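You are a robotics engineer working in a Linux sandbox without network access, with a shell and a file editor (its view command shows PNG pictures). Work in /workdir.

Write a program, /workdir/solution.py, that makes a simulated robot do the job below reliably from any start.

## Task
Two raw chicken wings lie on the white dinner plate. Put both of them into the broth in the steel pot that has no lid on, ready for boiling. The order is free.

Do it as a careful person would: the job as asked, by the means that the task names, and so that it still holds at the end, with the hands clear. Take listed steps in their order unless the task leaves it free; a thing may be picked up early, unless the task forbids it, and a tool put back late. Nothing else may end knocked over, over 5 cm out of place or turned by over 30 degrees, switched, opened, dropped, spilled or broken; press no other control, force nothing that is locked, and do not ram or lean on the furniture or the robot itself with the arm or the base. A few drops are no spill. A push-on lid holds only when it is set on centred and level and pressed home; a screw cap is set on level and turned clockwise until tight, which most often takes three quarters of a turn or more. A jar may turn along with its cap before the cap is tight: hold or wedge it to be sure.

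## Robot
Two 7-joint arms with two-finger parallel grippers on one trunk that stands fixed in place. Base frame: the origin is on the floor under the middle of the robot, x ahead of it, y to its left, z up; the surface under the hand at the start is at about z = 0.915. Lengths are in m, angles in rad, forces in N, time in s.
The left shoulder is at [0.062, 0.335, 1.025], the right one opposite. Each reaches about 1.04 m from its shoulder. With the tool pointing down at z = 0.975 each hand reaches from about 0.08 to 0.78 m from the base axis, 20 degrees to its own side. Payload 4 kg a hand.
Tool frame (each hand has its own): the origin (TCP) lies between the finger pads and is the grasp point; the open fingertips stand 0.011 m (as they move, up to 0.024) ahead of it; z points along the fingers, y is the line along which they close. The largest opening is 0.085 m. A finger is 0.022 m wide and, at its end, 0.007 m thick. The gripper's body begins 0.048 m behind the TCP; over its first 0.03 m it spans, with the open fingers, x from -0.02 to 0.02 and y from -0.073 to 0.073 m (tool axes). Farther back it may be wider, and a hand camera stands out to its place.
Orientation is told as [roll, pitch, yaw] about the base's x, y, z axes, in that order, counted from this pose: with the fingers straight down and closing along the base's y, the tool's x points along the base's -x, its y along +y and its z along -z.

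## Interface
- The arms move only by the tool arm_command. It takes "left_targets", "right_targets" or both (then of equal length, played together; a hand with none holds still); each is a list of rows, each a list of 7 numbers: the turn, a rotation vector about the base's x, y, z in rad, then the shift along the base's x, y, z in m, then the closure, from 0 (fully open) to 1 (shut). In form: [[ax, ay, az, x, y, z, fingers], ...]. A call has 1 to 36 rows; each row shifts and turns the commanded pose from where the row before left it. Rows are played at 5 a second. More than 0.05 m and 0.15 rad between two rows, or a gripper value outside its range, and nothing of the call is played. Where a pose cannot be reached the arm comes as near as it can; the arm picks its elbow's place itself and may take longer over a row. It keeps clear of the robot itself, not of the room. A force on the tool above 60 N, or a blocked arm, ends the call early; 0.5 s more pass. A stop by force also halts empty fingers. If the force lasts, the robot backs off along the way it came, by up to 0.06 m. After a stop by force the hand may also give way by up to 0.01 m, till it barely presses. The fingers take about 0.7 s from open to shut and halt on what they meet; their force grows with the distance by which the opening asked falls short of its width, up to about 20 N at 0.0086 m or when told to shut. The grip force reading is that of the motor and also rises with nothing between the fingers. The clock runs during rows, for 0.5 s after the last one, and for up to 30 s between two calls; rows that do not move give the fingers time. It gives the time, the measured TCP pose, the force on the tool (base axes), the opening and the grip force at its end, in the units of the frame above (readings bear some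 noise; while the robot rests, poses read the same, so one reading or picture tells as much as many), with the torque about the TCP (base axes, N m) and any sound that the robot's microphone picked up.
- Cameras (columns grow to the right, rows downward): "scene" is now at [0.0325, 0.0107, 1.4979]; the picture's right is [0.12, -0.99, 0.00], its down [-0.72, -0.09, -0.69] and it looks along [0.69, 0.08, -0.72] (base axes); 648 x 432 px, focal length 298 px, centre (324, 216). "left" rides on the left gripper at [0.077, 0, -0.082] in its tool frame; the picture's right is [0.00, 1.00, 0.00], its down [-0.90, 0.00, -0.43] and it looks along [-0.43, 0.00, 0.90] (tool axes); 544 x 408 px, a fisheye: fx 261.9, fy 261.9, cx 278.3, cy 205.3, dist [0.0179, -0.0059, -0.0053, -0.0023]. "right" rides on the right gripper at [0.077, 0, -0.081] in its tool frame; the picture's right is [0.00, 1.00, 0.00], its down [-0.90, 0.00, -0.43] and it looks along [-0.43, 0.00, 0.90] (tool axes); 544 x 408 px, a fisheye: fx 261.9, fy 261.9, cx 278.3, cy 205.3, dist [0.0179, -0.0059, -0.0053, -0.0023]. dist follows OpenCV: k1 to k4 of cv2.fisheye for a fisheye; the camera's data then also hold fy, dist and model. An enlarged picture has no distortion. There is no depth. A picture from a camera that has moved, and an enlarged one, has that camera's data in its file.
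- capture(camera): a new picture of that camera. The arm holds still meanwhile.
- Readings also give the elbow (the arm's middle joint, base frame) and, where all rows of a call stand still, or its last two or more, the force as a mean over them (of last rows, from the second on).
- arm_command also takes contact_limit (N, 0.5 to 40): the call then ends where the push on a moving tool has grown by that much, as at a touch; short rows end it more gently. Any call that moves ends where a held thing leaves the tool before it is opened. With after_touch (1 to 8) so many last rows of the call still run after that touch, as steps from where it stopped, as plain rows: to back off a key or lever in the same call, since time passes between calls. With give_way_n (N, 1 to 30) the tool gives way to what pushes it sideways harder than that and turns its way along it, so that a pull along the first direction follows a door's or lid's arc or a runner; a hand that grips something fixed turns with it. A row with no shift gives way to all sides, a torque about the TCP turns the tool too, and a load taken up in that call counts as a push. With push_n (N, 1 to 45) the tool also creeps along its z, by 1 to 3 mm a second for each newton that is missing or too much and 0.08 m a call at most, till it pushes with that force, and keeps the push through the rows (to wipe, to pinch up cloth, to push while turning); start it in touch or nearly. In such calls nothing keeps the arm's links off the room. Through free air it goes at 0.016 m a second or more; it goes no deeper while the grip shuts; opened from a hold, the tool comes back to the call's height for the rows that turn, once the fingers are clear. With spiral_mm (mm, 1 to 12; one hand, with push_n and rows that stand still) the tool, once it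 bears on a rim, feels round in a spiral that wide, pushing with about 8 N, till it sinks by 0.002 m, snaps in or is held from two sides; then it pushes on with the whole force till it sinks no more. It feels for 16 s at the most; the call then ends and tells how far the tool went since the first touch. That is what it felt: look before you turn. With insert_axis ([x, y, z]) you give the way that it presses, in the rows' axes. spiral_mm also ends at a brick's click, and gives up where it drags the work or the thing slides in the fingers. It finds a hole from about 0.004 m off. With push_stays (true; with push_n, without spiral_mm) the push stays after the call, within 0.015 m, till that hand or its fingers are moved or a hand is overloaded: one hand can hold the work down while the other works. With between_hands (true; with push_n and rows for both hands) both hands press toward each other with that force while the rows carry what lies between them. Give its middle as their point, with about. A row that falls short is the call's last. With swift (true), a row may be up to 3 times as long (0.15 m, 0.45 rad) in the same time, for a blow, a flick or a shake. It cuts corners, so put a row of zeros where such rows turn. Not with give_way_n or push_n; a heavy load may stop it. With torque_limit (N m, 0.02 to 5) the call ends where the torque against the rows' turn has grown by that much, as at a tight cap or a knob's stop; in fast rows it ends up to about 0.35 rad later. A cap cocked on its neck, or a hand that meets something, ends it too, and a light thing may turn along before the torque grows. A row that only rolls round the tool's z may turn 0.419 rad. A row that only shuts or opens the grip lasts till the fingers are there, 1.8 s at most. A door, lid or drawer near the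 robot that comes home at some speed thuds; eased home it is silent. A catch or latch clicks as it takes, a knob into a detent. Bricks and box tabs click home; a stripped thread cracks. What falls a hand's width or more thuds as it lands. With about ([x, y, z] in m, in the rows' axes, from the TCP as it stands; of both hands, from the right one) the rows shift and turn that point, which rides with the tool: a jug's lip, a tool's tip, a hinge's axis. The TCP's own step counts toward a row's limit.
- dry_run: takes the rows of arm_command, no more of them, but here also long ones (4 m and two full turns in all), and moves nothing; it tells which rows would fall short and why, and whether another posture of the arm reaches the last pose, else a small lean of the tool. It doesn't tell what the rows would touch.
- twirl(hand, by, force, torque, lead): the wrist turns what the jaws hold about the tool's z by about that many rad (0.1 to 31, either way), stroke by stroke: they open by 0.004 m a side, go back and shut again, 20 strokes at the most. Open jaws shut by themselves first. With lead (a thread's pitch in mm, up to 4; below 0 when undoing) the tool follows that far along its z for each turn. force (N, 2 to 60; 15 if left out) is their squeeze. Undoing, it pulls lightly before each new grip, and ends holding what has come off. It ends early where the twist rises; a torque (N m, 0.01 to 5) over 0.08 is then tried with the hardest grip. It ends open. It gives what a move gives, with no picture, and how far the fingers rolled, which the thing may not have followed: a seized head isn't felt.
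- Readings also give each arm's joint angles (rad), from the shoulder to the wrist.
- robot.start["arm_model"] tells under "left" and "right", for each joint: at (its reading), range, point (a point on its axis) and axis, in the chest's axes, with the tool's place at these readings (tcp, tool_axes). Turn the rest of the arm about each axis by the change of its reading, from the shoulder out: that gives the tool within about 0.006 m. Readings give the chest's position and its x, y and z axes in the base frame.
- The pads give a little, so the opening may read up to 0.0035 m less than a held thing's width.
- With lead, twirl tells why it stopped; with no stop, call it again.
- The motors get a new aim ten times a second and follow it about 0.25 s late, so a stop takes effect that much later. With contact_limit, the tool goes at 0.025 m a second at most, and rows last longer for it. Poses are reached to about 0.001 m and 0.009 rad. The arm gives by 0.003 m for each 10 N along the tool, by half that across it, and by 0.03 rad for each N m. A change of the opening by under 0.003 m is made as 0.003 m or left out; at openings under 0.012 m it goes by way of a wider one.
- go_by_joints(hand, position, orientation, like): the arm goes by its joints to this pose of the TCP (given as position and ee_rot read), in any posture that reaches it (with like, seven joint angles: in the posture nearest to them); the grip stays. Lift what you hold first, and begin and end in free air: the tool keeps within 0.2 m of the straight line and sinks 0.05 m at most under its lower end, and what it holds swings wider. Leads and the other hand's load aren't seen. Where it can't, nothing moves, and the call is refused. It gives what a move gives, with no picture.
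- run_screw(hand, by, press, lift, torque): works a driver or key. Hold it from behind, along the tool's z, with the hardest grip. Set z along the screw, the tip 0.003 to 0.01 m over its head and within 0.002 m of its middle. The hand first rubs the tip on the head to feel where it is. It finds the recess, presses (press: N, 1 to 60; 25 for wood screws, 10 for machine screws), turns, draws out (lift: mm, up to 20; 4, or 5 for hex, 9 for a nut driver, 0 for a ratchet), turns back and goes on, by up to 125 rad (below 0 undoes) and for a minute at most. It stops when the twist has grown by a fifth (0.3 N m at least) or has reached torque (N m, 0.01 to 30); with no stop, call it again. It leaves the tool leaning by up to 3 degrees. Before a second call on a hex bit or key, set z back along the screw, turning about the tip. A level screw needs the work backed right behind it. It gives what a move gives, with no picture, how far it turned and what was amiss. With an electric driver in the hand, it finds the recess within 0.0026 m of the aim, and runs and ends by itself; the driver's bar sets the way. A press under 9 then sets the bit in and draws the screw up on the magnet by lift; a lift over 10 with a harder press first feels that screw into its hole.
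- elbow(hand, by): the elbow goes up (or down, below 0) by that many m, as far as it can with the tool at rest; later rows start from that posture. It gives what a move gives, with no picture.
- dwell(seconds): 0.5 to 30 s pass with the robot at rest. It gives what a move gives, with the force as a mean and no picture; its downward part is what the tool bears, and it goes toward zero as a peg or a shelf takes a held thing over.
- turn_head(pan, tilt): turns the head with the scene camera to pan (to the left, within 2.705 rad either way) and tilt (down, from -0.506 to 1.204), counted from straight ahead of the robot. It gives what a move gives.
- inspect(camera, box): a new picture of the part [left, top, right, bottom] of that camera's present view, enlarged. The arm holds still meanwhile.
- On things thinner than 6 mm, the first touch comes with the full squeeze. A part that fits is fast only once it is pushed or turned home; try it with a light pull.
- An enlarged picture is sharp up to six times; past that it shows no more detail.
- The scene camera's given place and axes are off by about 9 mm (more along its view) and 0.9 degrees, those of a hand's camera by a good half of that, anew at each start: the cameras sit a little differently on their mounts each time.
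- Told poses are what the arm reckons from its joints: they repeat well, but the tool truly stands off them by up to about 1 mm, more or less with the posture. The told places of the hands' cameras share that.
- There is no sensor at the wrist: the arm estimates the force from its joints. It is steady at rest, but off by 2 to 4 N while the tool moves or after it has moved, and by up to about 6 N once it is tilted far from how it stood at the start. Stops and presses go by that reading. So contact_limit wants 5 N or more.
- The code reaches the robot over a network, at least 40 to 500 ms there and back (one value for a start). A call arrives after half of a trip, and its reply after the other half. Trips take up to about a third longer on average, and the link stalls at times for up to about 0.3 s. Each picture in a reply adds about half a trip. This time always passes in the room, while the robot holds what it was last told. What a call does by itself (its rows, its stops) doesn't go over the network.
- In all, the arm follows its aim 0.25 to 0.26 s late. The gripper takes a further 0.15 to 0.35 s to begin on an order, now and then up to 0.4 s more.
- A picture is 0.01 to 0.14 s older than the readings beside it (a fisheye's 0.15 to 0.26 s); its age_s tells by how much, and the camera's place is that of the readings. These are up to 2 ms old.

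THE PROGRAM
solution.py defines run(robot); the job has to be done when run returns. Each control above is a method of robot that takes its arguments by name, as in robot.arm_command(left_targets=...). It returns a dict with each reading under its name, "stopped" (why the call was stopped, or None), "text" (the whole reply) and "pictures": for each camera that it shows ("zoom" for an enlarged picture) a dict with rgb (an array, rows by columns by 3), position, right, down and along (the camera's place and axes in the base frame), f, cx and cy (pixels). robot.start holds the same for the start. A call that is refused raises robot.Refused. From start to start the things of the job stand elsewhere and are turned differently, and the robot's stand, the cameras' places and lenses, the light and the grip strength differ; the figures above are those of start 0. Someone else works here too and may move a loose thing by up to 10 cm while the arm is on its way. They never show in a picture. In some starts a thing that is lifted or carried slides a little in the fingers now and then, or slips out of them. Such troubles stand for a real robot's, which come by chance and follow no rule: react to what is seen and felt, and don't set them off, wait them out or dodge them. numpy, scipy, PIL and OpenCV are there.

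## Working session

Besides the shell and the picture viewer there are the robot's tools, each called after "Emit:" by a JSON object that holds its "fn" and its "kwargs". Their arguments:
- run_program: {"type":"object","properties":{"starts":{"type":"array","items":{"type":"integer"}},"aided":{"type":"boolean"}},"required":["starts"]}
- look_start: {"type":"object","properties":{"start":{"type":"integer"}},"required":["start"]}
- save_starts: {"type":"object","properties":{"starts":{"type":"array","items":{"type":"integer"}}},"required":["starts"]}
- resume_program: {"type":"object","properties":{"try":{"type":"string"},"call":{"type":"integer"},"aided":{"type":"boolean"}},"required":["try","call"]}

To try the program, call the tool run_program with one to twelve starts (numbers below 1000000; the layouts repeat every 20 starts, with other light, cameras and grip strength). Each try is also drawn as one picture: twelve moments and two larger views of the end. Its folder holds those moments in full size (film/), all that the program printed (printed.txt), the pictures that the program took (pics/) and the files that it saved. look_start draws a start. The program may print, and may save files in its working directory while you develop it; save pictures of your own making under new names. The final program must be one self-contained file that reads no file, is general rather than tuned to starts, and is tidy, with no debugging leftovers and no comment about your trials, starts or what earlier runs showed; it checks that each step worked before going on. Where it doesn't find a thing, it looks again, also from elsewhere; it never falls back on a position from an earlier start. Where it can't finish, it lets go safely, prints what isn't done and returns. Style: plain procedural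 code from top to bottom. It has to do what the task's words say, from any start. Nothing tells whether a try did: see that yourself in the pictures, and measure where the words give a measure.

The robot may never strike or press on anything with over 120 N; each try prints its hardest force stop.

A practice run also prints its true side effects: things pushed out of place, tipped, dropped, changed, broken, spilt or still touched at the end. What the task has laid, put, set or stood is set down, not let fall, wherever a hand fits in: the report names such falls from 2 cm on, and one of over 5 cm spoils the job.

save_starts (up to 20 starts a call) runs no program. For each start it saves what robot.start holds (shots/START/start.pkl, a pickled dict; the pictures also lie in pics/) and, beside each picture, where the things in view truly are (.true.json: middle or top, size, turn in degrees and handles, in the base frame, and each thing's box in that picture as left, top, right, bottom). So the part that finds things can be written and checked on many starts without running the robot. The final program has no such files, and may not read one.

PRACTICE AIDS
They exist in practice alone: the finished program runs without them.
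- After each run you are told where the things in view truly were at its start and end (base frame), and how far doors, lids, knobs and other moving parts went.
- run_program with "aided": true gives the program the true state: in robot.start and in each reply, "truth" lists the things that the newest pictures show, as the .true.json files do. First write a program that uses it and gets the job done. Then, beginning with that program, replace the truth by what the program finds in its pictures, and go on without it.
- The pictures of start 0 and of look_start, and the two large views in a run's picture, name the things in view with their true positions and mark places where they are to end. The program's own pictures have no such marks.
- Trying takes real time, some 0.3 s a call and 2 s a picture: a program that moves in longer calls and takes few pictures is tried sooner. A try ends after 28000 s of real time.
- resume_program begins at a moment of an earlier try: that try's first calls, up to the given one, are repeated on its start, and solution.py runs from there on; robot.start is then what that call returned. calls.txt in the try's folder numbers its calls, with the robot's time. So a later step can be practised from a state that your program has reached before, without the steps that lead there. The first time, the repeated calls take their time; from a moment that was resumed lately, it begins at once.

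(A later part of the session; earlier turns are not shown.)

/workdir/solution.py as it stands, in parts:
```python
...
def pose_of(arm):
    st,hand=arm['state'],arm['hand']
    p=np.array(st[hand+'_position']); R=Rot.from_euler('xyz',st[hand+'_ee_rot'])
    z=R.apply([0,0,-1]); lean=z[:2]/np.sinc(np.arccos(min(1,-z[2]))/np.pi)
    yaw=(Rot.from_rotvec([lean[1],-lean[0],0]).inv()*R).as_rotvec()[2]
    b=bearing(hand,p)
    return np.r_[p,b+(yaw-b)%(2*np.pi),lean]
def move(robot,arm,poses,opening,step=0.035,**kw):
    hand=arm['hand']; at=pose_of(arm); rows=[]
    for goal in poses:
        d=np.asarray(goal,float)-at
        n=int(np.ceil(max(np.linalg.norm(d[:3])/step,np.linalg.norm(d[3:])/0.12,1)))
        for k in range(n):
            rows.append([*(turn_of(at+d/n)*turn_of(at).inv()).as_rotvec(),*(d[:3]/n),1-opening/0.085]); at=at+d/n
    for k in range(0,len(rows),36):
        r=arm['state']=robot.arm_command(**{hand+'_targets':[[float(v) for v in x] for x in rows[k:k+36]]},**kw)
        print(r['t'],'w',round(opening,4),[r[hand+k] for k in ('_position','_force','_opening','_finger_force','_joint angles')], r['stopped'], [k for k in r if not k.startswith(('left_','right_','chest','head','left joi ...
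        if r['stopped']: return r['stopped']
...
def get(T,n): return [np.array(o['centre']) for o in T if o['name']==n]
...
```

View /workdir/pics/a.png

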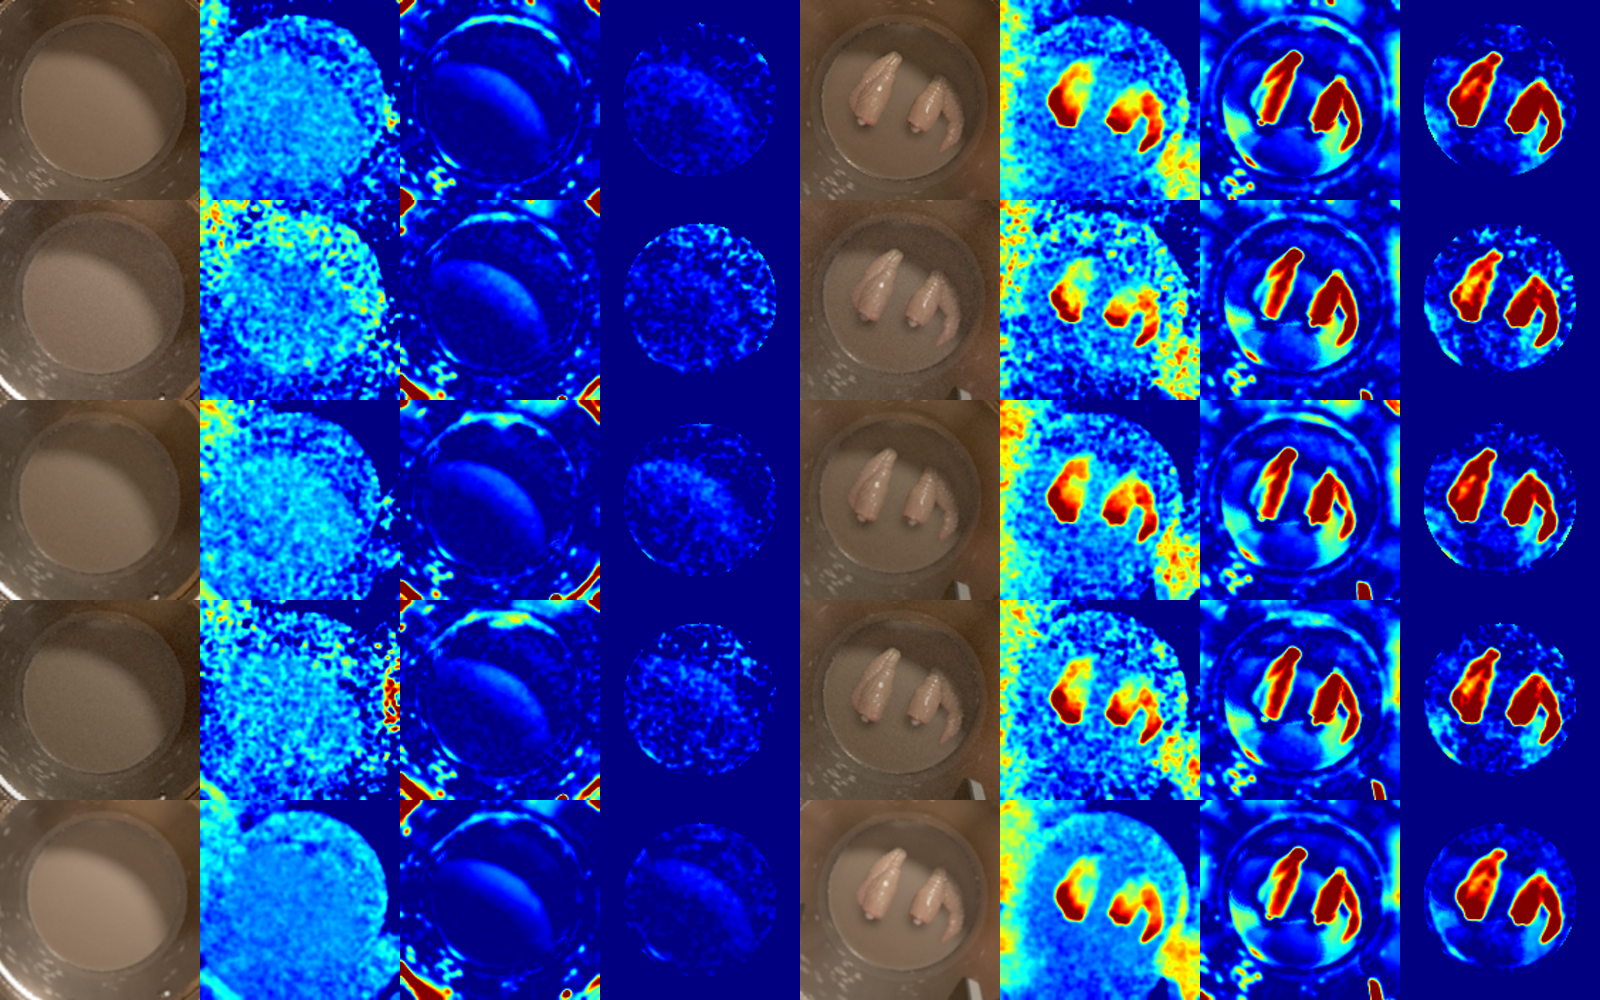

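```bash
cd /workdir; cat > dev/main.py <<'EOF'
"""Put the two chicken wings from the dinner plate into the broth of the open pot.

A pose is [x, y, z, yaw, lean_x, lean_y]: the TCP, the turn about the fingers, and the angle
by which the fingers point away from straight down, toward the base's x and y.
"""
import cv2
import numpy as np
from scipy import ndimage
from scipy.spatial.transform import Rotation
import pickle  #DEV
LOG = []  #DEV

# Sizes of the things (m); heights are in the base frame.
COUNTER_Z = 0.915
PLATE_R, PLATE_Z = 0.134, 0.939
PLATE_PROFILE = ([0.070, 0.090, PLATE_R, PLATE_R + 0.001], [0.922, 0.936, 0.940, COUNTER_Z])
POT_INNER_R, POT_OUTER_R, POT_HANDLE_R = 0.113, 0.128, 0.165
POT_FLOOR_Z, POT_RIM_Z = 0.922, 1.090
WING_Z = 0.938
WING_AREA = 0.0040

# The robot.
SIDE = {"left": 1, "right": -1}
UPPER_ARM, FOREARM, WRIST_TO_TCP = 0.420, 0.314, 0.310
FULL_OPENING = 0.085
FINGER_WIDTH, FINGER_THICKNESS = 0.022, 0.007
ELBOW_UP = [0.0, 0.1, 0.0, 1.1, 0.0, 1.9, 0.0]
TRAVEL_Z = 1.20
GRIP_FORCE = 10.0

# Outer points of knuckles, hand camera, rear box, wrist module and wrist, in tool axes.
HAND_POINTS = np.array(
    [(x, s * y, z) for s in (1, -1) for x, y, z in [
        (0.02, 0.062, -0.02), (-0.02, 0.062, -0.02), (0.02, 0.075, -0.05), (-0.02, 0.075, -0.05),
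        (0.02, 0.075, -0.09), (-0.02, 0.075, -0.09), (0.092, 0.018, -0.065), (0.107, 0.018, -0.09),
        (-0.062, 0.02, -0.06), (-0.062, 0.02, -0.10), (0.085, 0.045, -0.12), (0.085, 0.045, -0.15)]]
    + [(0.045 * np.cos(a), 0.045 * np.sin(a), z)
       for a in np.arange(8) * np.pi / 4 for z in (-0.12, -0.16, -0.20, -0.24)])


# ---------------------------------------------------------------- geometry

def unit(angle):
    return np.array([np.cos(angle), np.sin(angle)])


def norm(vectors):
    return np.linalg.norm(vectors, axis=-1)


def shoulder(hand):
    return np.array([0.06, 0.33 * SIDE[hand], 1.025])


def bearing(hand, place):
    """Direction from the shoulder to a place."""
    dx, dy = np.asarray(place)[:2] - shoulder(hand)[:2]
    return np.arctan2(dy, dx)


def turn_of(pose):
    return Rotation.from_rotvec([pose[5], -pose[4], 0]) * Rotation.from_euler("z", pose[3])


def to_base(pose, points):
    """Points given in tool axes, in the base frame."""
    return pose[:3] + turn_of(pose).apply(np.asarray(points) * [-1, 1, -1])


def pose_now(rig):
    hand, state = rig["hand"], rig["state"]
    position = np.array(state[hand + "_position"])
    turn = Rotation.from_euler("xyz", state[hand + "_ee_rot"])
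    along = turn.apply([0, 0, -1])
    lean = along[:2] / np.sinc(np.arccos(min(1.0, -along[2])) / np.pi)
    yaw = (Rotation.from_rotvec([lean[1], -lean[0], 0]).inv() * turn).as_rotvec()[2]
    outward = bearing(hand, position)
    return np.r_[position, outward + (yaw - outward) % (2 * np.pi), lean]


def reaching(rig, xy, z, yaw=None, lean=(0.0, 0.0)):
    """The pose at a place, leaning outward as much more as the arm needs to get there.
    Without a yaw the hand camera is on the far side."""
    outward = bearing(rig["hand"], xy)
    pose = np.r_[xy, z, outward + np.pi if yaw is None else yaw, lean]
    for _ in range(45):
        span = to_base(pose, [0, 0, -WRIST_TO_TCP]) - shoulder(rig["hand"])
        length = norm(span)
        if length < 0.70:
            inner = np.arccos((FOREARM ** 2 + length ** 2 - UPPER_ARM ** 2) / (2 * FOREARM * length))
            bend = np.arcsin(span[2] / length) - inner + np.pi / 2 - pose[4:] @ unit(outward)
            if bend < 1.9:
                break
        pose[4:] += 0.02 * unit(outward)
    return pose


def fingertips(opening):
    """Corners of the two fingertips in tool axes; they stand out farther as they close."""
    ahead = 0.024 - 1.8 * opening ** 2
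    return np.array([(x, s * (opening / 2 + y), ahead) for s in (1, -1)
                     for x in (-FINGER_WIDTH / 2, FINGER_WIDTH / 2) for y in (0, FINGER_THICKNESS)])


def room_beside_pot(rig, pose):
    """How far the hand stays from the outside of the pot, wherever its handles point."""
    points = to_base(pose, np.r_[HAND_POINTS, fingertips(FULL_OPENING)])
    radius = np.where(points[:, 2] > POT_RIM_Z - 0.06, POT_HANDLE_R, POT_OUTER_R)
    return np.maximum(norm(points[:, :2] - rig["pot"]) - radius, points[:, 2] - POT_RIM_Z).min()


# ---------------------------------------------------------------- motion

def move(robot, rig, poses, step=0.035, **options):
    """Go through the poses with the present finger order. Tells whether the last was reached."""
    at, rows = pose_now(rig), []
    closure = float(np.clip(1 - rig["opening"] / FULL_OPENING, 0, 1))
    for goal in poses:
        count = int(np.ceil(max(norm((goal - at)[:3]) / step, norm((goal - at)[3:]) / 0.12, 1)))
        change = (goal - at) / count
        for _ in range(count):
            turn = (turn_of(at + change) * turn_of(at).inv()).as_rotvec()
            rows.append([*turn.tolist(), *change[:3].tolist(), closure])
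            at = at + change
    for first in range(0, len(rows), 36):
        targets = {rig["hand"] + "_targets": rows[first:first + 36]}
        rig["state"] = robot.arm_command(**targets, **options)
        note(rig, "move")  #DEV
        if rig["state"]["stopped"] or "out of reach" in rig["state"]["text"]:
            return False
    return norm(pose_now(rig)[:3] - at[:3]) < 0.01


def set_fingers(robot, rig, opening):
    rig["opening"] = float(np.clip(opening, 0, FULL_OPENING))
    row = [0, 0, 0, 0, 0, 0, 1 - rig["opening"] / FULL_OPENING]
    rig["state"] = robot.arm_command(**{rig["hand"] + "_targets": [row]})
    note(rig, "fingers")  #DEV


def travel(robot, rig, goal):
    """Go to a pose in free air: straight if that is well clear of the pot, else over it."""
    here = pose_now(rig)
    line = [here + t * (goal - here) for t in np.linspace(0, 1, 15)]
    least = min(0.03, room_beside_pot(rig, here), room_beside_pot(rig, goal)) - 0.003
    if min(room_beside_pot(rig, pose) for pose in line) >= least:
        return move(robot, rig, [goal])
    above = [reaching(rig, pose[:2], max(pose[2], TRAVEL_Z), pose[3], pose[4:]) for pose in (here, goal)]
    return move(robot, rig, above + [goal])


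def park(robot, rig, hand):
    """Bring a hand up and out to its side, out of the head camera's view."""
    shift = np.array([0.34, 0.40 * SIDE[hand], 1.22]) - rig["state"][hand + "_position"]
    count = int(norm(shift) / 0.035) + 1
    row = [0, 0, 0, *(shift / count).tolist(), 0]
    rig["state"] = robot.arm_command(**{hand + "_targets": [row] * count})


def grip_reading(rig):
    return rig["state"][rig["hand"] + "_opening"], rig["state"][rig["hand"] + "_finger_force"]


def holding(rig):
    opening, force = grip_reading(rig)
    return opening > 0.012 and force > 2.5


def squeeze(robot, rig):
    """Close on soft meat step by step until the grip is firm. Tells whether something is held."""
    for _ in range(8):
        opening, force = grip_reading(rig)
        if force > 0.85 * GRIP_FORCE or rig["opening"] < 0.013:
            break
        set_fingers(robot, rig, rig["opening"] - max(0.003, 0.0009 * (GRIP_FORCE - force)))
    return holding(rig)


# ---------------------------------------------------------------- pictures

def camera_axes(picture):
    return np.array([picture["right"], picture["down"], picture["along"]])


def corrected(picture, error):
    """A hand camera's picture with its mounting error (shift in its axes, roll) taken out."""
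    axes = camera_axes(picture)
    right, down, _ = Rotation.from_rotvec([0, 0, error[3]]).as_matrix() @ axes
    return dict(picture, position=picture["position"] + error[:3] @ axes, right=right, down=down)


def hand_picture(robot, rig):
    LOG.append(robot.capture(camera=rig["hand"])["pictures"][rig["hand"]]); LOG[-1] = (LOG[-1], dict(rig, state=None), pose_now(rig)); return corrected(LOG[-1][0], rig["camera_error"])  #DEV
    picture = robot.capture(camera=rig["hand"])["pictures"][rig["hand"]]
    return corrected(picture, rig["camera_error"])


def project(picture, points):
    """Column, row and depth at which points of the base frame show."""
    x, y, z = np.moveaxis((points - picture["position"]) @ camera_axes(picture).T, -1, 0)
    if picture.get("model") == "fisheye":
        radius = np.hypot(x, y) + 1e-9
        angle = np.arctan2(radius, z)
        scale = angle * np.polyval([*picture["dist"][::-1], 1], angle ** 2) / radius
    else:
        scale = 1 / np.maximum(z, 1e-3)
    return (picture["cx"] + picture["f"] * x * scale,
            picture["cy"] + picture.get("fy", picture["f"]) * y * scale, z)


def top_view(picture, centre, half, z, pitch):
    """The picture laid onto the level plane at height z: colours, places and what is in view."""
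    steps = np.arange(-round(half / pitch), round(half / pitch) + 1) * pitch
    xy = np.dstack(np.meshgrid(centre[0] + steps, centre[1] + steps, indexing="ij"))
    col, row, depth = project(picture, np.dstack([xy, np.full(xy.shape[:2], z)]))
    height, width = picture["rgb"].shape[:2]
    seen = (depth > 0.02) & (col > 1) & (col < width - 2) & (row > 1) & (row < height - 2)
    rgb = cv2.remap(picture["rgb"].astype(np.float32), col.astype(np.float32), row.astype(np.float32),
                    cv2.INTER_LINEAR)
    return rgb, xy, seen


def disc(radius):
    return cv2.getStructuringElement(cv2.MORPH_ELLIPSE, (2 * round(radius) + 1,) * 2)


def find_rings(picture, centre, half, z, radii, pitch):
    """Level circles with edges between the two radii, best first: (score, centre, colour inside)."""
    rgb, xy, seen = top_view(picture, centre, half, z, pitch)
    along_x, along_y = np.gradient(cv2.GaussianBlur(np.log(rgb.mean(2) + 10), (0, 0), 1.0))
    edges = (along_x + 1j * along_y) ** 2
    edges *= ndimage.binary_erosion(seen, iterations=3) / (np.abs(edges) + 0.03 ** 2)
    steps = np.arange(-int(radii[1] / pitch) - 1, int(radii[1] / pitch) + 2) * pitch
    offset = steps[:, None] + 1j * steps
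    ring = ((abs(offset) >= radii[0]) & (abs(offset) <= radii[1])) * np.exp(2j * np.angle(offset))
    ring /= np.abs(ring).sum()
    score = sum(cv2.filter2D(part(edges), -1, part(ring), borderType=cv2.BORDER_CONSTANT)
                for part in (np.real, np.imag))
    rings = []
    for peak in map(tuple, np.argwhere((score == ndimage.maximum_filter(score, 31)) & (score > 0.2))):
        inside = seen & (abs(norm(xy - xy[peak]) - 0.7 * radii[0]) < 0.2 * radii[0])
        if inside.any():
            rings.append((score[peak], xy[peak], np.median(rgb[inside], axis=0)))
    return sorted(rings, key=lambda found: -found[0])


def find_plate(picture, centre, half, pitch):
    """Centre and colour of the bright round plate, or None."""
    radii = (PLATE_R - 2 * pitch, PLATE_R + 2 * pitch)
    for score, xy, colour in find_rings(picture, centre, half, PLATE_Z, radii, pitch):
        print("   plate ring", round(score, 2), xy.round(3), colour.round())  #DEV
        if score > 0.4 and colour.mean() > 1.5 * np.percentile(picture["rgb"], 35):
            return xy, colour
    return None


def find_pot(picture, centre, half, pitch, white):
    """Centre of the open pot's rim, or None. It is dark inside, where a lid would be light."""
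    for score, xy, colour in find_rings(picture, centre, half, POT_RIM_Z, (POT_INNER_R, POT_OUTER_R + 0.001), pitch):
        print("   pot ring", round(score, 2), xy.round(3), round(colour.mean() / white.mean(), 2))  #DEV
        if score > 0.28 and colour.mean() < 0.45 * white.mean():
            return xy
    return None


def fit_camera_error(picture, pose, opening):
    """The hand camera's mounting error, from the outline of the open fingertips against the plate."""
    inner, outer, edge = opening / 2, opening / 2 + FINGER_THICKNESS, FINGER_WIDTH / 2
    tip = fingertips(opening)[0, 2]
    outline = [((edge, inner, tip), (-edge, inner, tip), (0, 0, 1.0)),
               ((edge, inner, tip), (edge, outer, tip), (0, 0, 1.0)),
               ((edge, outer, tip), (edge, outer, tip - 0.012), (0, 0.7, 0))]
    points = np.concatenate([np.linspace(start, end, 8)[1:-1] for start, end, _ in outline])
    outward = np.repeat([direction for _, _, direction in outline], 6, axis=0)
    points, outward = (np.r_[half, half * [1, -1, 1]] for half in (points, outward))
    grey = cv2.GaussianBlur(picture["rgb"].astype(np.float32).mean(2), (0, 0), 0.8)
    best, best_contrast = np.zeros(4), 0.0
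    for step, count, rolls, margin in ((0.0015, 13, (0,), 0.002), (0.0005, 6, np.arange(-6, 7) * 0.005, 0.001)):
        shifts = best[:3] + (np.indices([2 * count + 1] * 3).reshape(3, -1).T - count) * step
        best_contrast = -1.0
        for roll in rolls:
            rolled = corrected(picture, np.array([0, 0, 0, roll]))
            values = []
            for side in (margin, -margin):
                samples = to_base(pose, points + side * outward) - (shifts @ camera_axes(picture))[:, None]
                col, row, _ = project(rolled, samples)
                values.append(ndimage.map_coordinates(grey, [row, col], order=1))
            contrast = ((values[0] - values[1]) / (values[0] + values[1] + 10)).mean(1)
            if contrast.max() > best_contrast:
                best, best_contrast = np.r_[shifts[contrast.argmax()], roll], contrast.max()
    print("   camera", (best * 1000).round(1), round(best_contrast, 2))  #DEV
    return best if best_contrast > 0.18 else None


def blobs(mask, xy, pitch, least_area):
    """The places covered by each patch of a mask that is large enough."""
    labels, count = ndimage.label(mask)
    sizes = np.bincount(labels.ravel())
    return [xy[labels == k] for k in range(1, count + 1) if sizes[k] * pitch ** 2 >= least_area]


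def find_wings(picture, rig, white, centre, half, pitch=0.001):
    """Outlines (as filled sets of places) of the wings that lie outside the pot."""
    rgb, xy, seen = top_view(picture, centre, half, WING_Z, pitch)
    red, green, blue = np.moveaxis(np.log((cv2.GaussianBlur(rgb, (0, 0), 1.2) + 3) / (white + 3)), -1, 0)
    for z in np.linspace(WING_Z, POT_RIM_Z, 8):
        share = (z - WING_Z) / (picture["position"][2] - WING_Z)
        seen &= norm(xy + share * (picture["position"][:2] - xy) - rig["pot"]) > POT_INNER_R + 0.004
    flesh = seen & (red > -0.75) & (red - green > 0.11) & (red - green < 0.6)
    flesh = cv2.morphologyEx(flesh.astype(np.uint8), cv2.MORPH_CLOSE, disc(0.002 / pitch))
    flesh = cv2.morphologyEx(ndimage.binary_fill_holes(flesh).astype(np.uint8), cv2.MORPH_OPEN, disc(0.004 / pitch))
    wings = []
    labels, count = ndimage.label(flesh)
    for label in range(1, count + 1):
        patch = labels == label
        area = patch.sum() * pitch ** 2
        if not 0.45 * WING_AREA < area < 2.7 * WING_AREA:
            continue
        length = max(cv2.minAreaRect(xy[patch].astype(np.float32))[1])
        print("   blob", xy[patch].mean(0).round(3), round(area * 1e4), round(length, 3), [round(float(np.median(a[patch])), 2) for a in (red, red - green, green - blue)])  #DEV
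        if length < 0.22 and np.median(red[patch]) > -0.55 and np.median((green - blue)[patch]) > 0.08:
            wings.append(xy[patch])
    return wings


def find_wings_in_pot(picture, pot):
    """The places that wings cover in the broth, where they are lighter and pinker than the floor."""
    pitch = 0.002
    rgb, xy, _ = top_view(picture, pot, 0.14, WING_Z, pitch)
    floor = norm(xy - pot) < POT_INNER_R - 0.005
    red, green, blue = np.moveaxis(np.log(cv2.GaussianBlur(rgb, (0, 0), 1.3) + 3), -1, 0)
    pink = red - 2 * green + blue
    lighter = cv2.morphologyEx(np.ascontiguousarray(red), cv2.MORPH_TOPHAT, disc(0.03 / pitch))
    flesh = floor & (lighter + 4 * (pink - np.percentile(pink[floor], 35)) > 0.42)
    flesh = cv2.morphologyEx(flesh.astype(np.uint8), cv2.MORPH_OPEN, disc(0.005 / pitch))
    patches = blobs(flesh, xy, pitch, 0.3 * WING_AREA)
    areas = [len(patch) * pitch ** 2 for patch in patches]
    count = sum(2 if area > 1.45 * WING_AREA else 1 for area in areas)
    print("   in pot", [(p.mean(0).round(3), round(a * 1e4)) for p, a in zip(patches, areas)])  #DEV
    return np.concatenate(patches + [np.zeros((0, 2))]) - pot, count


# ---------------------------------------------------------------- planning

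def support_height(rig, xy):
    return np.interp(norm(xy - rig["plate"]), *PLATE_PROFILE)


def grips_on(wing, others):
    """Ways to pinch a wing's outline: (merit, middle, yaw, width, opening)."""
    centre = wing.mean(0)
    found = []
    size = 201
    for yaw in np.radians(np.arange(0, 180, 5)):
        axes = np.array([unit(yaw), unit(yaw + np.pi / 2)])
        own, taken = np.zeros((2, size, size), np.uint8)
        for grid, places in ((own, wing), (taken, np.concatenate([wing] + others))):
            cells = np.round((places - centre) @ axes.T * 1000).astype(int) + size // 2
            grid[tuple(cells[((cells >= 0) & (cells < size)).all(1)].T)] = 1
            grid[:] = cv2.morphologyEx(grid, cv2.MORPH_CLOSE, disc(1))
        for at in range(size // 2 - 40, size // 2 + 41, 2):
            blocked = np.r_[0, taken[at - 13:at + 14].any(0), 0]
            bounds = np.flatnonzero(np.diff(blocked)).reshape(-1, 2)
            for k, (low, high) in enumerate(bounds):
                width = high - low
                gaps = (low - bounds[k - 1, 1] if k else 99, bounds[k + 1, 0] - high if k + 1 < len(bounds) else 99)
                if not 20 <= width <= 76 or min(gaps) < 9:
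                    continue
                play = [min((gap - 7) / 2, 8, (84 - width) / 2) for gap in gaps]
                fill = own[at - 11:at + 12, low:high].mean()
                across = (low - play[0] + high + play[1] - 1) / 2 - size // 2
                lever = np.hypot(at - size // 2, 0.5 * across)
                merit = (10 * fill - 0.06 * lever + 0.25 * min(*play, 6)
                         - 0.1 * max(0, 36 - width) - 0.05 * max(0, width - 55))
                middle = centre + np.array([at - size // 2, across]) @ axes / 1000
                if fill > 0.6:
                    found.append((merit, middle, yaw, width / 1000, (width + sum(play)) / 1000))
    return sorted(found, key=lambda grip: -grip[0])


def plan_grasp(rig, wing, others):
    """The best grip that the hand has room for and that has not failed before, or None."""
    best = None
    for merit, middle, heading, width, opening in grips_on(wing, others)[:300]:
        if best and merit < best["merit"]:
            break
        merit -= sum(0.8 for xy, yaw in rig["failed_grips"]
                     if norm(xy - middle) < 0.008 and abs(np.sin(yaw - heading)) < 0.2)
        outward = bearing(rig["hand"], middle)
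        to_pot = (rig["pot"] - middle) / norm(rig["pot"] - middle)
        for half_turn in (0, np.pi):
            yaw = outward + (heading + half_turn - outward) % (2 * np.pi)
            if abs(yaw - outward - np.pi) > 2.5:
                continue
            for lean in (0.0, 0.2, 0.4, 0.6):
                pose = reaching(rig, middle, WING_Z + 0.01, yaw, lean * to_pot)
                tips = to_base(pose, np.r_[fingertips(opening), fingertips(0.7 * width)])
                pose[2] += 0.002 - (tips[:, 2] - support_height(rig, tips[:, :2])).min()
                if room_beside_pot(rig, pose) < 0.008:
                    continue
                bulk = (wing.mean(0) - middle) @ -unit(yaw)
                total = merit - 2 * norm(pose[4:]) - 0.05 * abs(yaw - pose_now(rig)[3]) + 10 * min(bulk, 0)
                if best is None or total > best["merit"]:
                    outline = (wing[::7] - middle) @ np.array([-unit(yaw), unit(yaw + np.pi / 2)]).T
                    best = {"merit": total, "pose": pose, "width": width, "opening": opening,
                            "outline": np.c_[outline, np.full(len(outline), pose[2] - WING_Z)]}
                break
    if best: print("   grasp", round(best["merit"], 2), best["pose"].round(3), best["width"], best["opening"])  #DEV
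    return best


def plan_set_down(rig, grasp, avoid):
    """Poses that lead down to a free spot on the pot's floor with the hand clear of the wall."""
    pot = rig["pot"]
    outward = bearing(rig["hand"], pot)
    ahead, aside = unit(outward), unit(outward + np.pi / 2)
    steps = np.arange(-70, 71) * 0.002
    floor = np.dstack(np.meshgrid(steps, steps, indexing="ij"))
    if len(rig["in_pot"]):
        taken = np.zeros(floor.shape[:2], bool)
        taken[tuple(np.round(rig["in_pot"] / 0.002).astype(int).T + 70)] = True
        layouts = [taken]
    else:
        layouts = [(abs(floor @ ahead) < 0.06) & (side * floor @ aside > 0.005) for side in (1, -1)]
    offsets = floor[44:97:2, 44:97:2].reshape(-1, 2)
    load = np.r_[grasp["outline"][::3], fingertips(grasp["opening"])]
    best_merit, best = -np.inf, None
    for taken in layouts:
        free = (ndimage.distance_transform_edt(~taken) - ndimage.distance_transform_edt(taken)) * 0.002
        for twist in np.radians([0, 20, -20, 40, -40, 65, -65, 90, -90]):
            for tilt in (0.0, 0.17, -0.17):
                lean = 0.15 * ahead + tilt * aside
                way = [reaching(rig, pot, z, outward + np.pi + twist, lean) for z in (1.14, 1.06, 1.0, 0.945)]
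                points = np.concatenate([to_base(pose, HAND_POINTS) for pose in way])
                points = points[points[:, 2] < POT_RIM_Z + 0.015, :2] - pot
                hand_room = POT_INNER_R - norm(offsets[:, None] + points).max(1)
                spots = offsets[:, None] + to_base(way[-1], load)[:, :2] - pot
                wall_room = POT_INNER_R - norm(spots).max(1)
                cells = np.clip(np.round(spots / 0.002).astype(int) + 70, 0, 140)
                gap = free[cells[..., 0], cells[..., 1]].min(1)
                merit = (np.minimum(gap, 0.008) + 1.5 * np.minimum(hand_room, 0.018) + 0.1 * hand_room
                         + np.minimum(wall_room, 0.012) - 0.002 * abs(twist) - 0.005 * abs(tilt))
                for spot in avoid:
                    merit -= 0.01 * (norm(offsets + pot - spot) < 0.015)
                merit[(hand_room < 0.009) | (wall_room < 0.004)] = -np.inf
                k = merit.argmax()
                if merit[k] > best_merit:
                    best_merit, best = merit[k], [pose + np.r_[offsets[k], 0, 0, 0, 0] for pose in way]
                    info = (offsets[k], round(twist, 2), tilt, "gap", gap[k].round(3), "hand", hand_room[k].round(3), "wall", wall_room[k].round(3))  #DEV
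    if best: print("   set down", *info)  #DEV
    return best


# ---------------------------------------------------------------- steps of the job

def survey(robot, rig):
    """Find plate and pot with the head camera, turning the head if need be."""
    for pan, tilt in ((0.0, 0.78), (0.25, 0.7), (-0.25, 0.7), (0.0, 0.95), (0.55, 0.8), (-0.55, 0.8)):
        robot.turn_head(pan=pan, tilt=tilt)
        picture = robot.capture(camera="scene")["pictures"]["scene"]
        plate = find_plate(picture, (0.55, 0.0), 0.65, 0.003)
        pot = None if plate is None else find_pot(picture, (0.55, 0.0), 0.65, 0.003, plate[1])
        if pot is not None:
            rig.update(plate=plate[0], pot=pot, scene_white=plate[1])
            return picture
    return None


def look_from(robot, rig, place, z, yaw=None):
    """A picture of a place with the hand camera nearly above it."""
    yaw = bearing(rig["hand"], place) + np.pi if yaw is None else yaw
    travel(robot, rig, reaching(rig, place + 0.04 * unit(yaw), z, yaw))
    return hand_picture(robot, rig)


def look_at_plate(robot, rig):
    for z in (1.15, 1.22):
        picture = look_from(robot, rig, rig["plate"], z)
        plate = find_plate(picture, rig["plate"], 0.3, 0.002)
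        if plate:
            rig["plate"], rig["white"] = plate
            return picture
    return None


def calibrate(robot, rig):
    """Hold the open fingers before the plate to learn how the hand camera really sits."""
    for z in (1.05, 1.03, 1.06):
        if look_at_plate(robot, rig) is None:
            return False
        yaw = bearing(rig["hand"], rig["plate"]) + np.pi
        travel(robot, rig, reaching(rig, rig["plate"] - 0.05 * unit(yaw), z, yaw))
        error = fit_camera_error(hand_picture(robot, rig), pose_now(rig), grip_reading(rig)[0])
        if error is not None:
            rig["camera_error"] = error
            return True
    return False


def look_at_pot(robot, rig):
    """Hover over the pot and find its rim, following it if it has been moved."""
    for z in (TRAVEL_Z, TRAVEL_Z, TRAVEL_Z + 0.03, TRAVEL_Z + 0.03):
        loaded = holding(rig)
        outward = unit(bearing(rig["hand"], rig["pot"]))
        arrived = travel(robot, rig, reaching(rig, rig["pot"] - 0.035 * outward, z, lean=0.35 * outward))
        if loaded and not holding(rig):
            return None
        picture = hand_picture(robot, rig)
        pot = find_pot(picture, rig["pot"], 0.3, 0.0015, (2 if loaded else 1.3) * rig["white"])
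        if pot is not None:
            moved, rig["pot"] = norm(pot - rig["pot"]), pot
            if arrived and moved < 0.03:
                return picture
    return None


def search_wings(robot, rig):
    """Wings outside the pot: first on and round the plate, then along the way to the pot."""
    picture = look_at_plate(robot, rig)
    wings = [] if picture is None else find_wings(picture, rig, rig["white"], rig["plate"], 0.2)
    between = (rig["plate"] + rig["pot"]) / 2
    aside = unit(np.arctan2(*(rig["pot"] - rig["plate"])[::-1]) + np.pi / 2)
    for place in (between, between + 0.15 * aside, between - 0.15 * aside):
        if wings:
            break
        wings = find_wings(look_from(robot, rig, place, TRAVEL_Z), rig, rig["white"], place, 0.25)
    return wings


def nearest_wing(picture, rig, place):
    """The wing nearest to a place and the other ones in view."""
    wings = find_wings(picture, rig, rig["white"], place, 0.2)
    wings.sort(key=lambda wing: norm(wing.mean(0) - place))
    return (wings[0], wings[1:]) if wings else (None, [])


def pick_up(robot, rig, wing):
    """Look closely at a wing, pinch it and lift it a little. Gives the grasp, or None."""
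    grasp = plan_grasp(rig, wing, [])
    yaw = grasp["pose"][3] if grasp else None
    place = wing.mean(0)
    z = 1.07 if norm(place - rig["pot"]) > 0.27 else 1.16
    picture = look_from(robot, rig, place, z, yaw)
    plate = find_plate(picture, rig["plate"], 0.3, 0.002)
    if plate:
        rig["plate"] = plate[0]
    wing, others = nearest_wing(picture, rig, place)
    if wing is None or norm(wing.mean(0) - place) > 0.02:
        return None
    grasp = plan_grasp(rig, wing, others)
    if grasp is None:
        return None
    goal = grasp["pose"]
    back = np.r_[to_base(goal, [0, 0, -1]) - goal[:3], 0, 0, 0]
    rig["opening"] = grasp["opening"]
    if not (travel(robot, rig, goal + 0.10 * back) and move(robot, rig, [goal + 0.065 * back], 0.02)):
        return None
    check, _ = nearest_wing(hand_picture(robot, rig), rig, place)
    if check is None or norm(check.mean(0) - wing.mean(0)) > 0.012:
        move(robot, rig, [goal + 0.10 * back])
        return None
    if not move(robot, rig, [goal], 0.005, contact_limit=6):
        move(robot, rig, [pose_now(rig) + 0.004 * back])
    if pose_now(rig)[2] < goal[2] + 0.014:
        set_fingers(robot, rig, 0.8 * grasp["width"])
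        if squeeze(robot, rig):
            move(robot, rig, [pose_now(rig) + 0.03 * back], 0.01)
            if holding(rig):
                move(robot, rig, [goal + 0.10 * back], 0.02)
            if holding(rig):
                return grasp
        set_fingers(robot, rig, grasp["opening"])
    rig["failed_grips"].append((goal[:2], goal[3]))
    move(robot, rig, [goal + 0.10 * back], 0.02)
    return None


def lay_in_pot(robot, rig, grasp):
    """Carry the wing to the pot, lower it until it rests on the floor, let go and come out."""
    avoid = []
    for attempt in range(4):
        if look_at_pot(robot, rig) is None or not squeeze(robot, rig):
            return
        way = plan_set_down(rig, grasp, avoid)
        if way is None:
            return
        top = reaching(rig, way[0][:2], TRAVEL_Z - 0.02, way[0][3], way[0][4:])
        if not move(robot, rig, [top, way[0]], 0.025):
            continue
        pot = find_pot(hand_picture(robot, rig), rig["pot"], 0.3, 0.0015, 2 * rig["white"])
        if pot is None or norm(pot - rig["pot"]) > 0.007:
            move(robot, rig, [top])
            continue
        if move(robot, rig, way[1:3], 0.01, contact_limit=8):
            move(robot, rig, [way[3] - [0, 0, 0.005, 0, 0, 0]], 0.005, contact_limit=6)
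        above_floor = pose_now(rig)[2] - grasp["pose"][2]
        if holding(rig) and above_floor < (0.018 if attempt < 2 else 0.045):
            set_fingers(robot, rig, grasp["opening"])
        avoid.append(way[3][:2])
        move(robot, rig, [pose for pose in way[::-1] if pose[2] > pose_now(rig)[2] + 0.02] + [top], 0.015)
        if not holding(rig):
            return


def put_back(robot, rig):
    """Set a wing that is still in the hand down on the plate."""
    if travel(robot, rig, reaching(rig, rig["plate"], 1.05)):
        move(robot, rig, [reaching(rig, rig["plate"], WING_Z)], 0.005, contact_limit=6)
        set_fingers(robot, rig, grip_reading(rig)[0] + 0.025)
        move(robot, rig, [reaching(rig, rig["plate"], 1.05)], 0.02)


def do_job(robot, rig):
    """Gives None when both wings lie in the broth, else what is left undone."""
    for hand in SIDE:
        park(robot, rig, hand)
    if survey(robot, rig) is None:
        return "the plate and the open pot were not found, no wing was moved"
    hand = rig["hand"] = "left" if rig["pot"][1] > -0.03 else "right"
    rig["state"] = robot.go_by_joints(hand=hand, position=[0.34, 0.36 * SIDE[hand], 1.22],
                                      orientation=[0, 0, np.pi], like=ELBOW_UP)
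    if not calibrate(robot, rig):
        return "the hand camera could not be checked against the plate, no wing was moved"
    count = 0
    for _ in range(12):
        rig["opening"] = FULL_OPENING
        picture = look_at_pot(robot, rig)
        if picture is None:
            continue
        rig["in_pot"], count = find_wings_in_pot(picture, rig["pot"])
        if count >= 2:
            return None
        grasp = None
        for _ in range(3):
            rig["opening"] = FULL_OPENING
            wings = search_wings(robot, rig)
            if not wings:
                break
            broadest = max(wings, key=lambda wing: min(cv2.minAreaRect(wing.astype(np.float32))[1]))
            grasp = pick_up(robot, rig, broadest)
            if grasp:
                break
        if grasp:
            lay_in_pot(robot, rig, grasp)
            if holding(rig):
                put_back(robot, rig)
    return f"only {count} of the two wings could be seen in the broth"


def note(rig, what):  #DEV
    s, h = rig["state"], rig["hand"]  #DEV
    extra = [k for k in s if not k.startswith(("left_", "right_", "chest", "head", "left joints", "right joints", "t", "stopped", "pictures"))]  #DEV
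    print(s["t"], what, pose_now(rig).round(3), s[h + "_force"], round(rig["opening"], 4), *grip_reading(rig), (s["stopped"] or "")[:110], [(k, s[k]) for k in extra] or "")  #DEV


def run(robot):
    rig = {"state": robot.start, "hand": None, "opening": FULL_OPENING, "camera_error": np.zeros(4),
           "failed_grips": []}
    try:
        undone = do_job(robot, rig)
    except robot.Refused as refusal:
        undone = f"the robot refused a call ({refusal})"
    if rig["hand"]:
        travel(robot, rig, reaching(rig, (0.38, 0.33 * SIDE[rig["hand"]]), TRAVEL_Z))
    pickle.dump(LOG, open("log.pkl", "wb"))  #DEV
    print(f"Not done: {undone}." if undone else "Both wings lie in the broth.")
EOF
cat > dev/build.sh <<'EOF'
#!/bin/bash
# dev build: keeps the #DEV lines and sends their prints to trace.txt;  final build: strips them
cd /workdir
if [ "$1" = final ]; then
python3 - <<'PY'
import re
s=''.join(l for l in open('dev/main.py') if not l.rstrip().endswith('#DEV'))
open('solution.py','w').write(re.sub(r'\n{4,}','\n\n\n',s))
PY
else
python3 - "$@" <<'PY'
import sys
s=open('dev/main.py').read()
s=s.replace('LOG = []  #DEV','''LOG = []
import builtins
TR = open("trace.txt", "w")
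def print(*a):
    builtins.print(*a, file=TR, flush=True)
    if isinstance(a[0], str) and not a[0].startswith(" "): builtins.print(*a)''')
for f in sys.argv[1:]: s+='\n'+open(f).read()
open('solution.py','w').write(s)
PY
fi
python3 -m py_compile solution.py
EOF
chmod +x dev/build.sh; dev/build.sh
```

```text
(no output)
```

Emit:
{"fn": "run_program", "kwargs": {"starts": [20]}}

```text
start 20: the program ran to its end; ended at 150 s after 87 calls; force stops 0; side effects: none; picture: runs/007_start20/film.png
truly, at the start (base frame, m): chicken wing middle [0.414, -0.02, 0.938]; stock pot middle [0.68, 0.133, 1.003], turned -90.0 degrees; chicken wing middle [0.317, -0.022, 0.936]; foam meat tray middle [0.623, -0.181, 0.938], turned -97.0 degrees; soaked meat pad middle [0.622, -0.183, 0.922], its own corners [[0.566, -0.041, 0.921], [0.529, -0.297, 0.921], [0.669, -0.32, 0.928], [0.708, -0.068, 0.925]], 100% lying open; dinner plate middle [0.36, -0.02, 0.927], turned -90.0 degrees; tongs middle [0.656, -0.545, 0.93], turned 0.0 degrees; top pantry drawers pan drawer middle [0.447, -0.08, 0.782], slid to 0.0 (shut 0.0, open 0.475)
truly, at the end (base frame, m): chicken wing middle [0.704, 0.153, 0.938]; stock pot middle [0.68, 0.133, 1.003], turned -90.0 degrees; salt canister lid middle [0.789, 0.427, 1.06], turned -28.0 degrees; dinner plate middle [0.36, -0.02, 0.927], turned -90.0 degrees; tongs middle [0.656, -0.545, 0.93], turned 0.0 degrees
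truly, parts that move: top pantry drawers pan drawer slides from 0 (shut) to 475 (open) mm: 0 at the start, 0 to 0 on the way, 0 at the end; left rear knob turns from 180 (shut) to 0 (open) degrees: 180 at the start, 180 to 180 on the way, 180 at the end; left front knob turns from 180 (shut) to 0 (open) degrees: 180 at the start, 180 to 180 on the way, 180 at the end; middle pantry drawers pan drawer slides from 0 (shut) to 475 (open) mm: 0 at the start, 0 to 0 on the way, 0 at the end; timer start button slides from 0 (shut) to 4 (open) mm: -0 at the start, -0 to -0 on the way, -0 at the end
Both wings lie in the broth.
```

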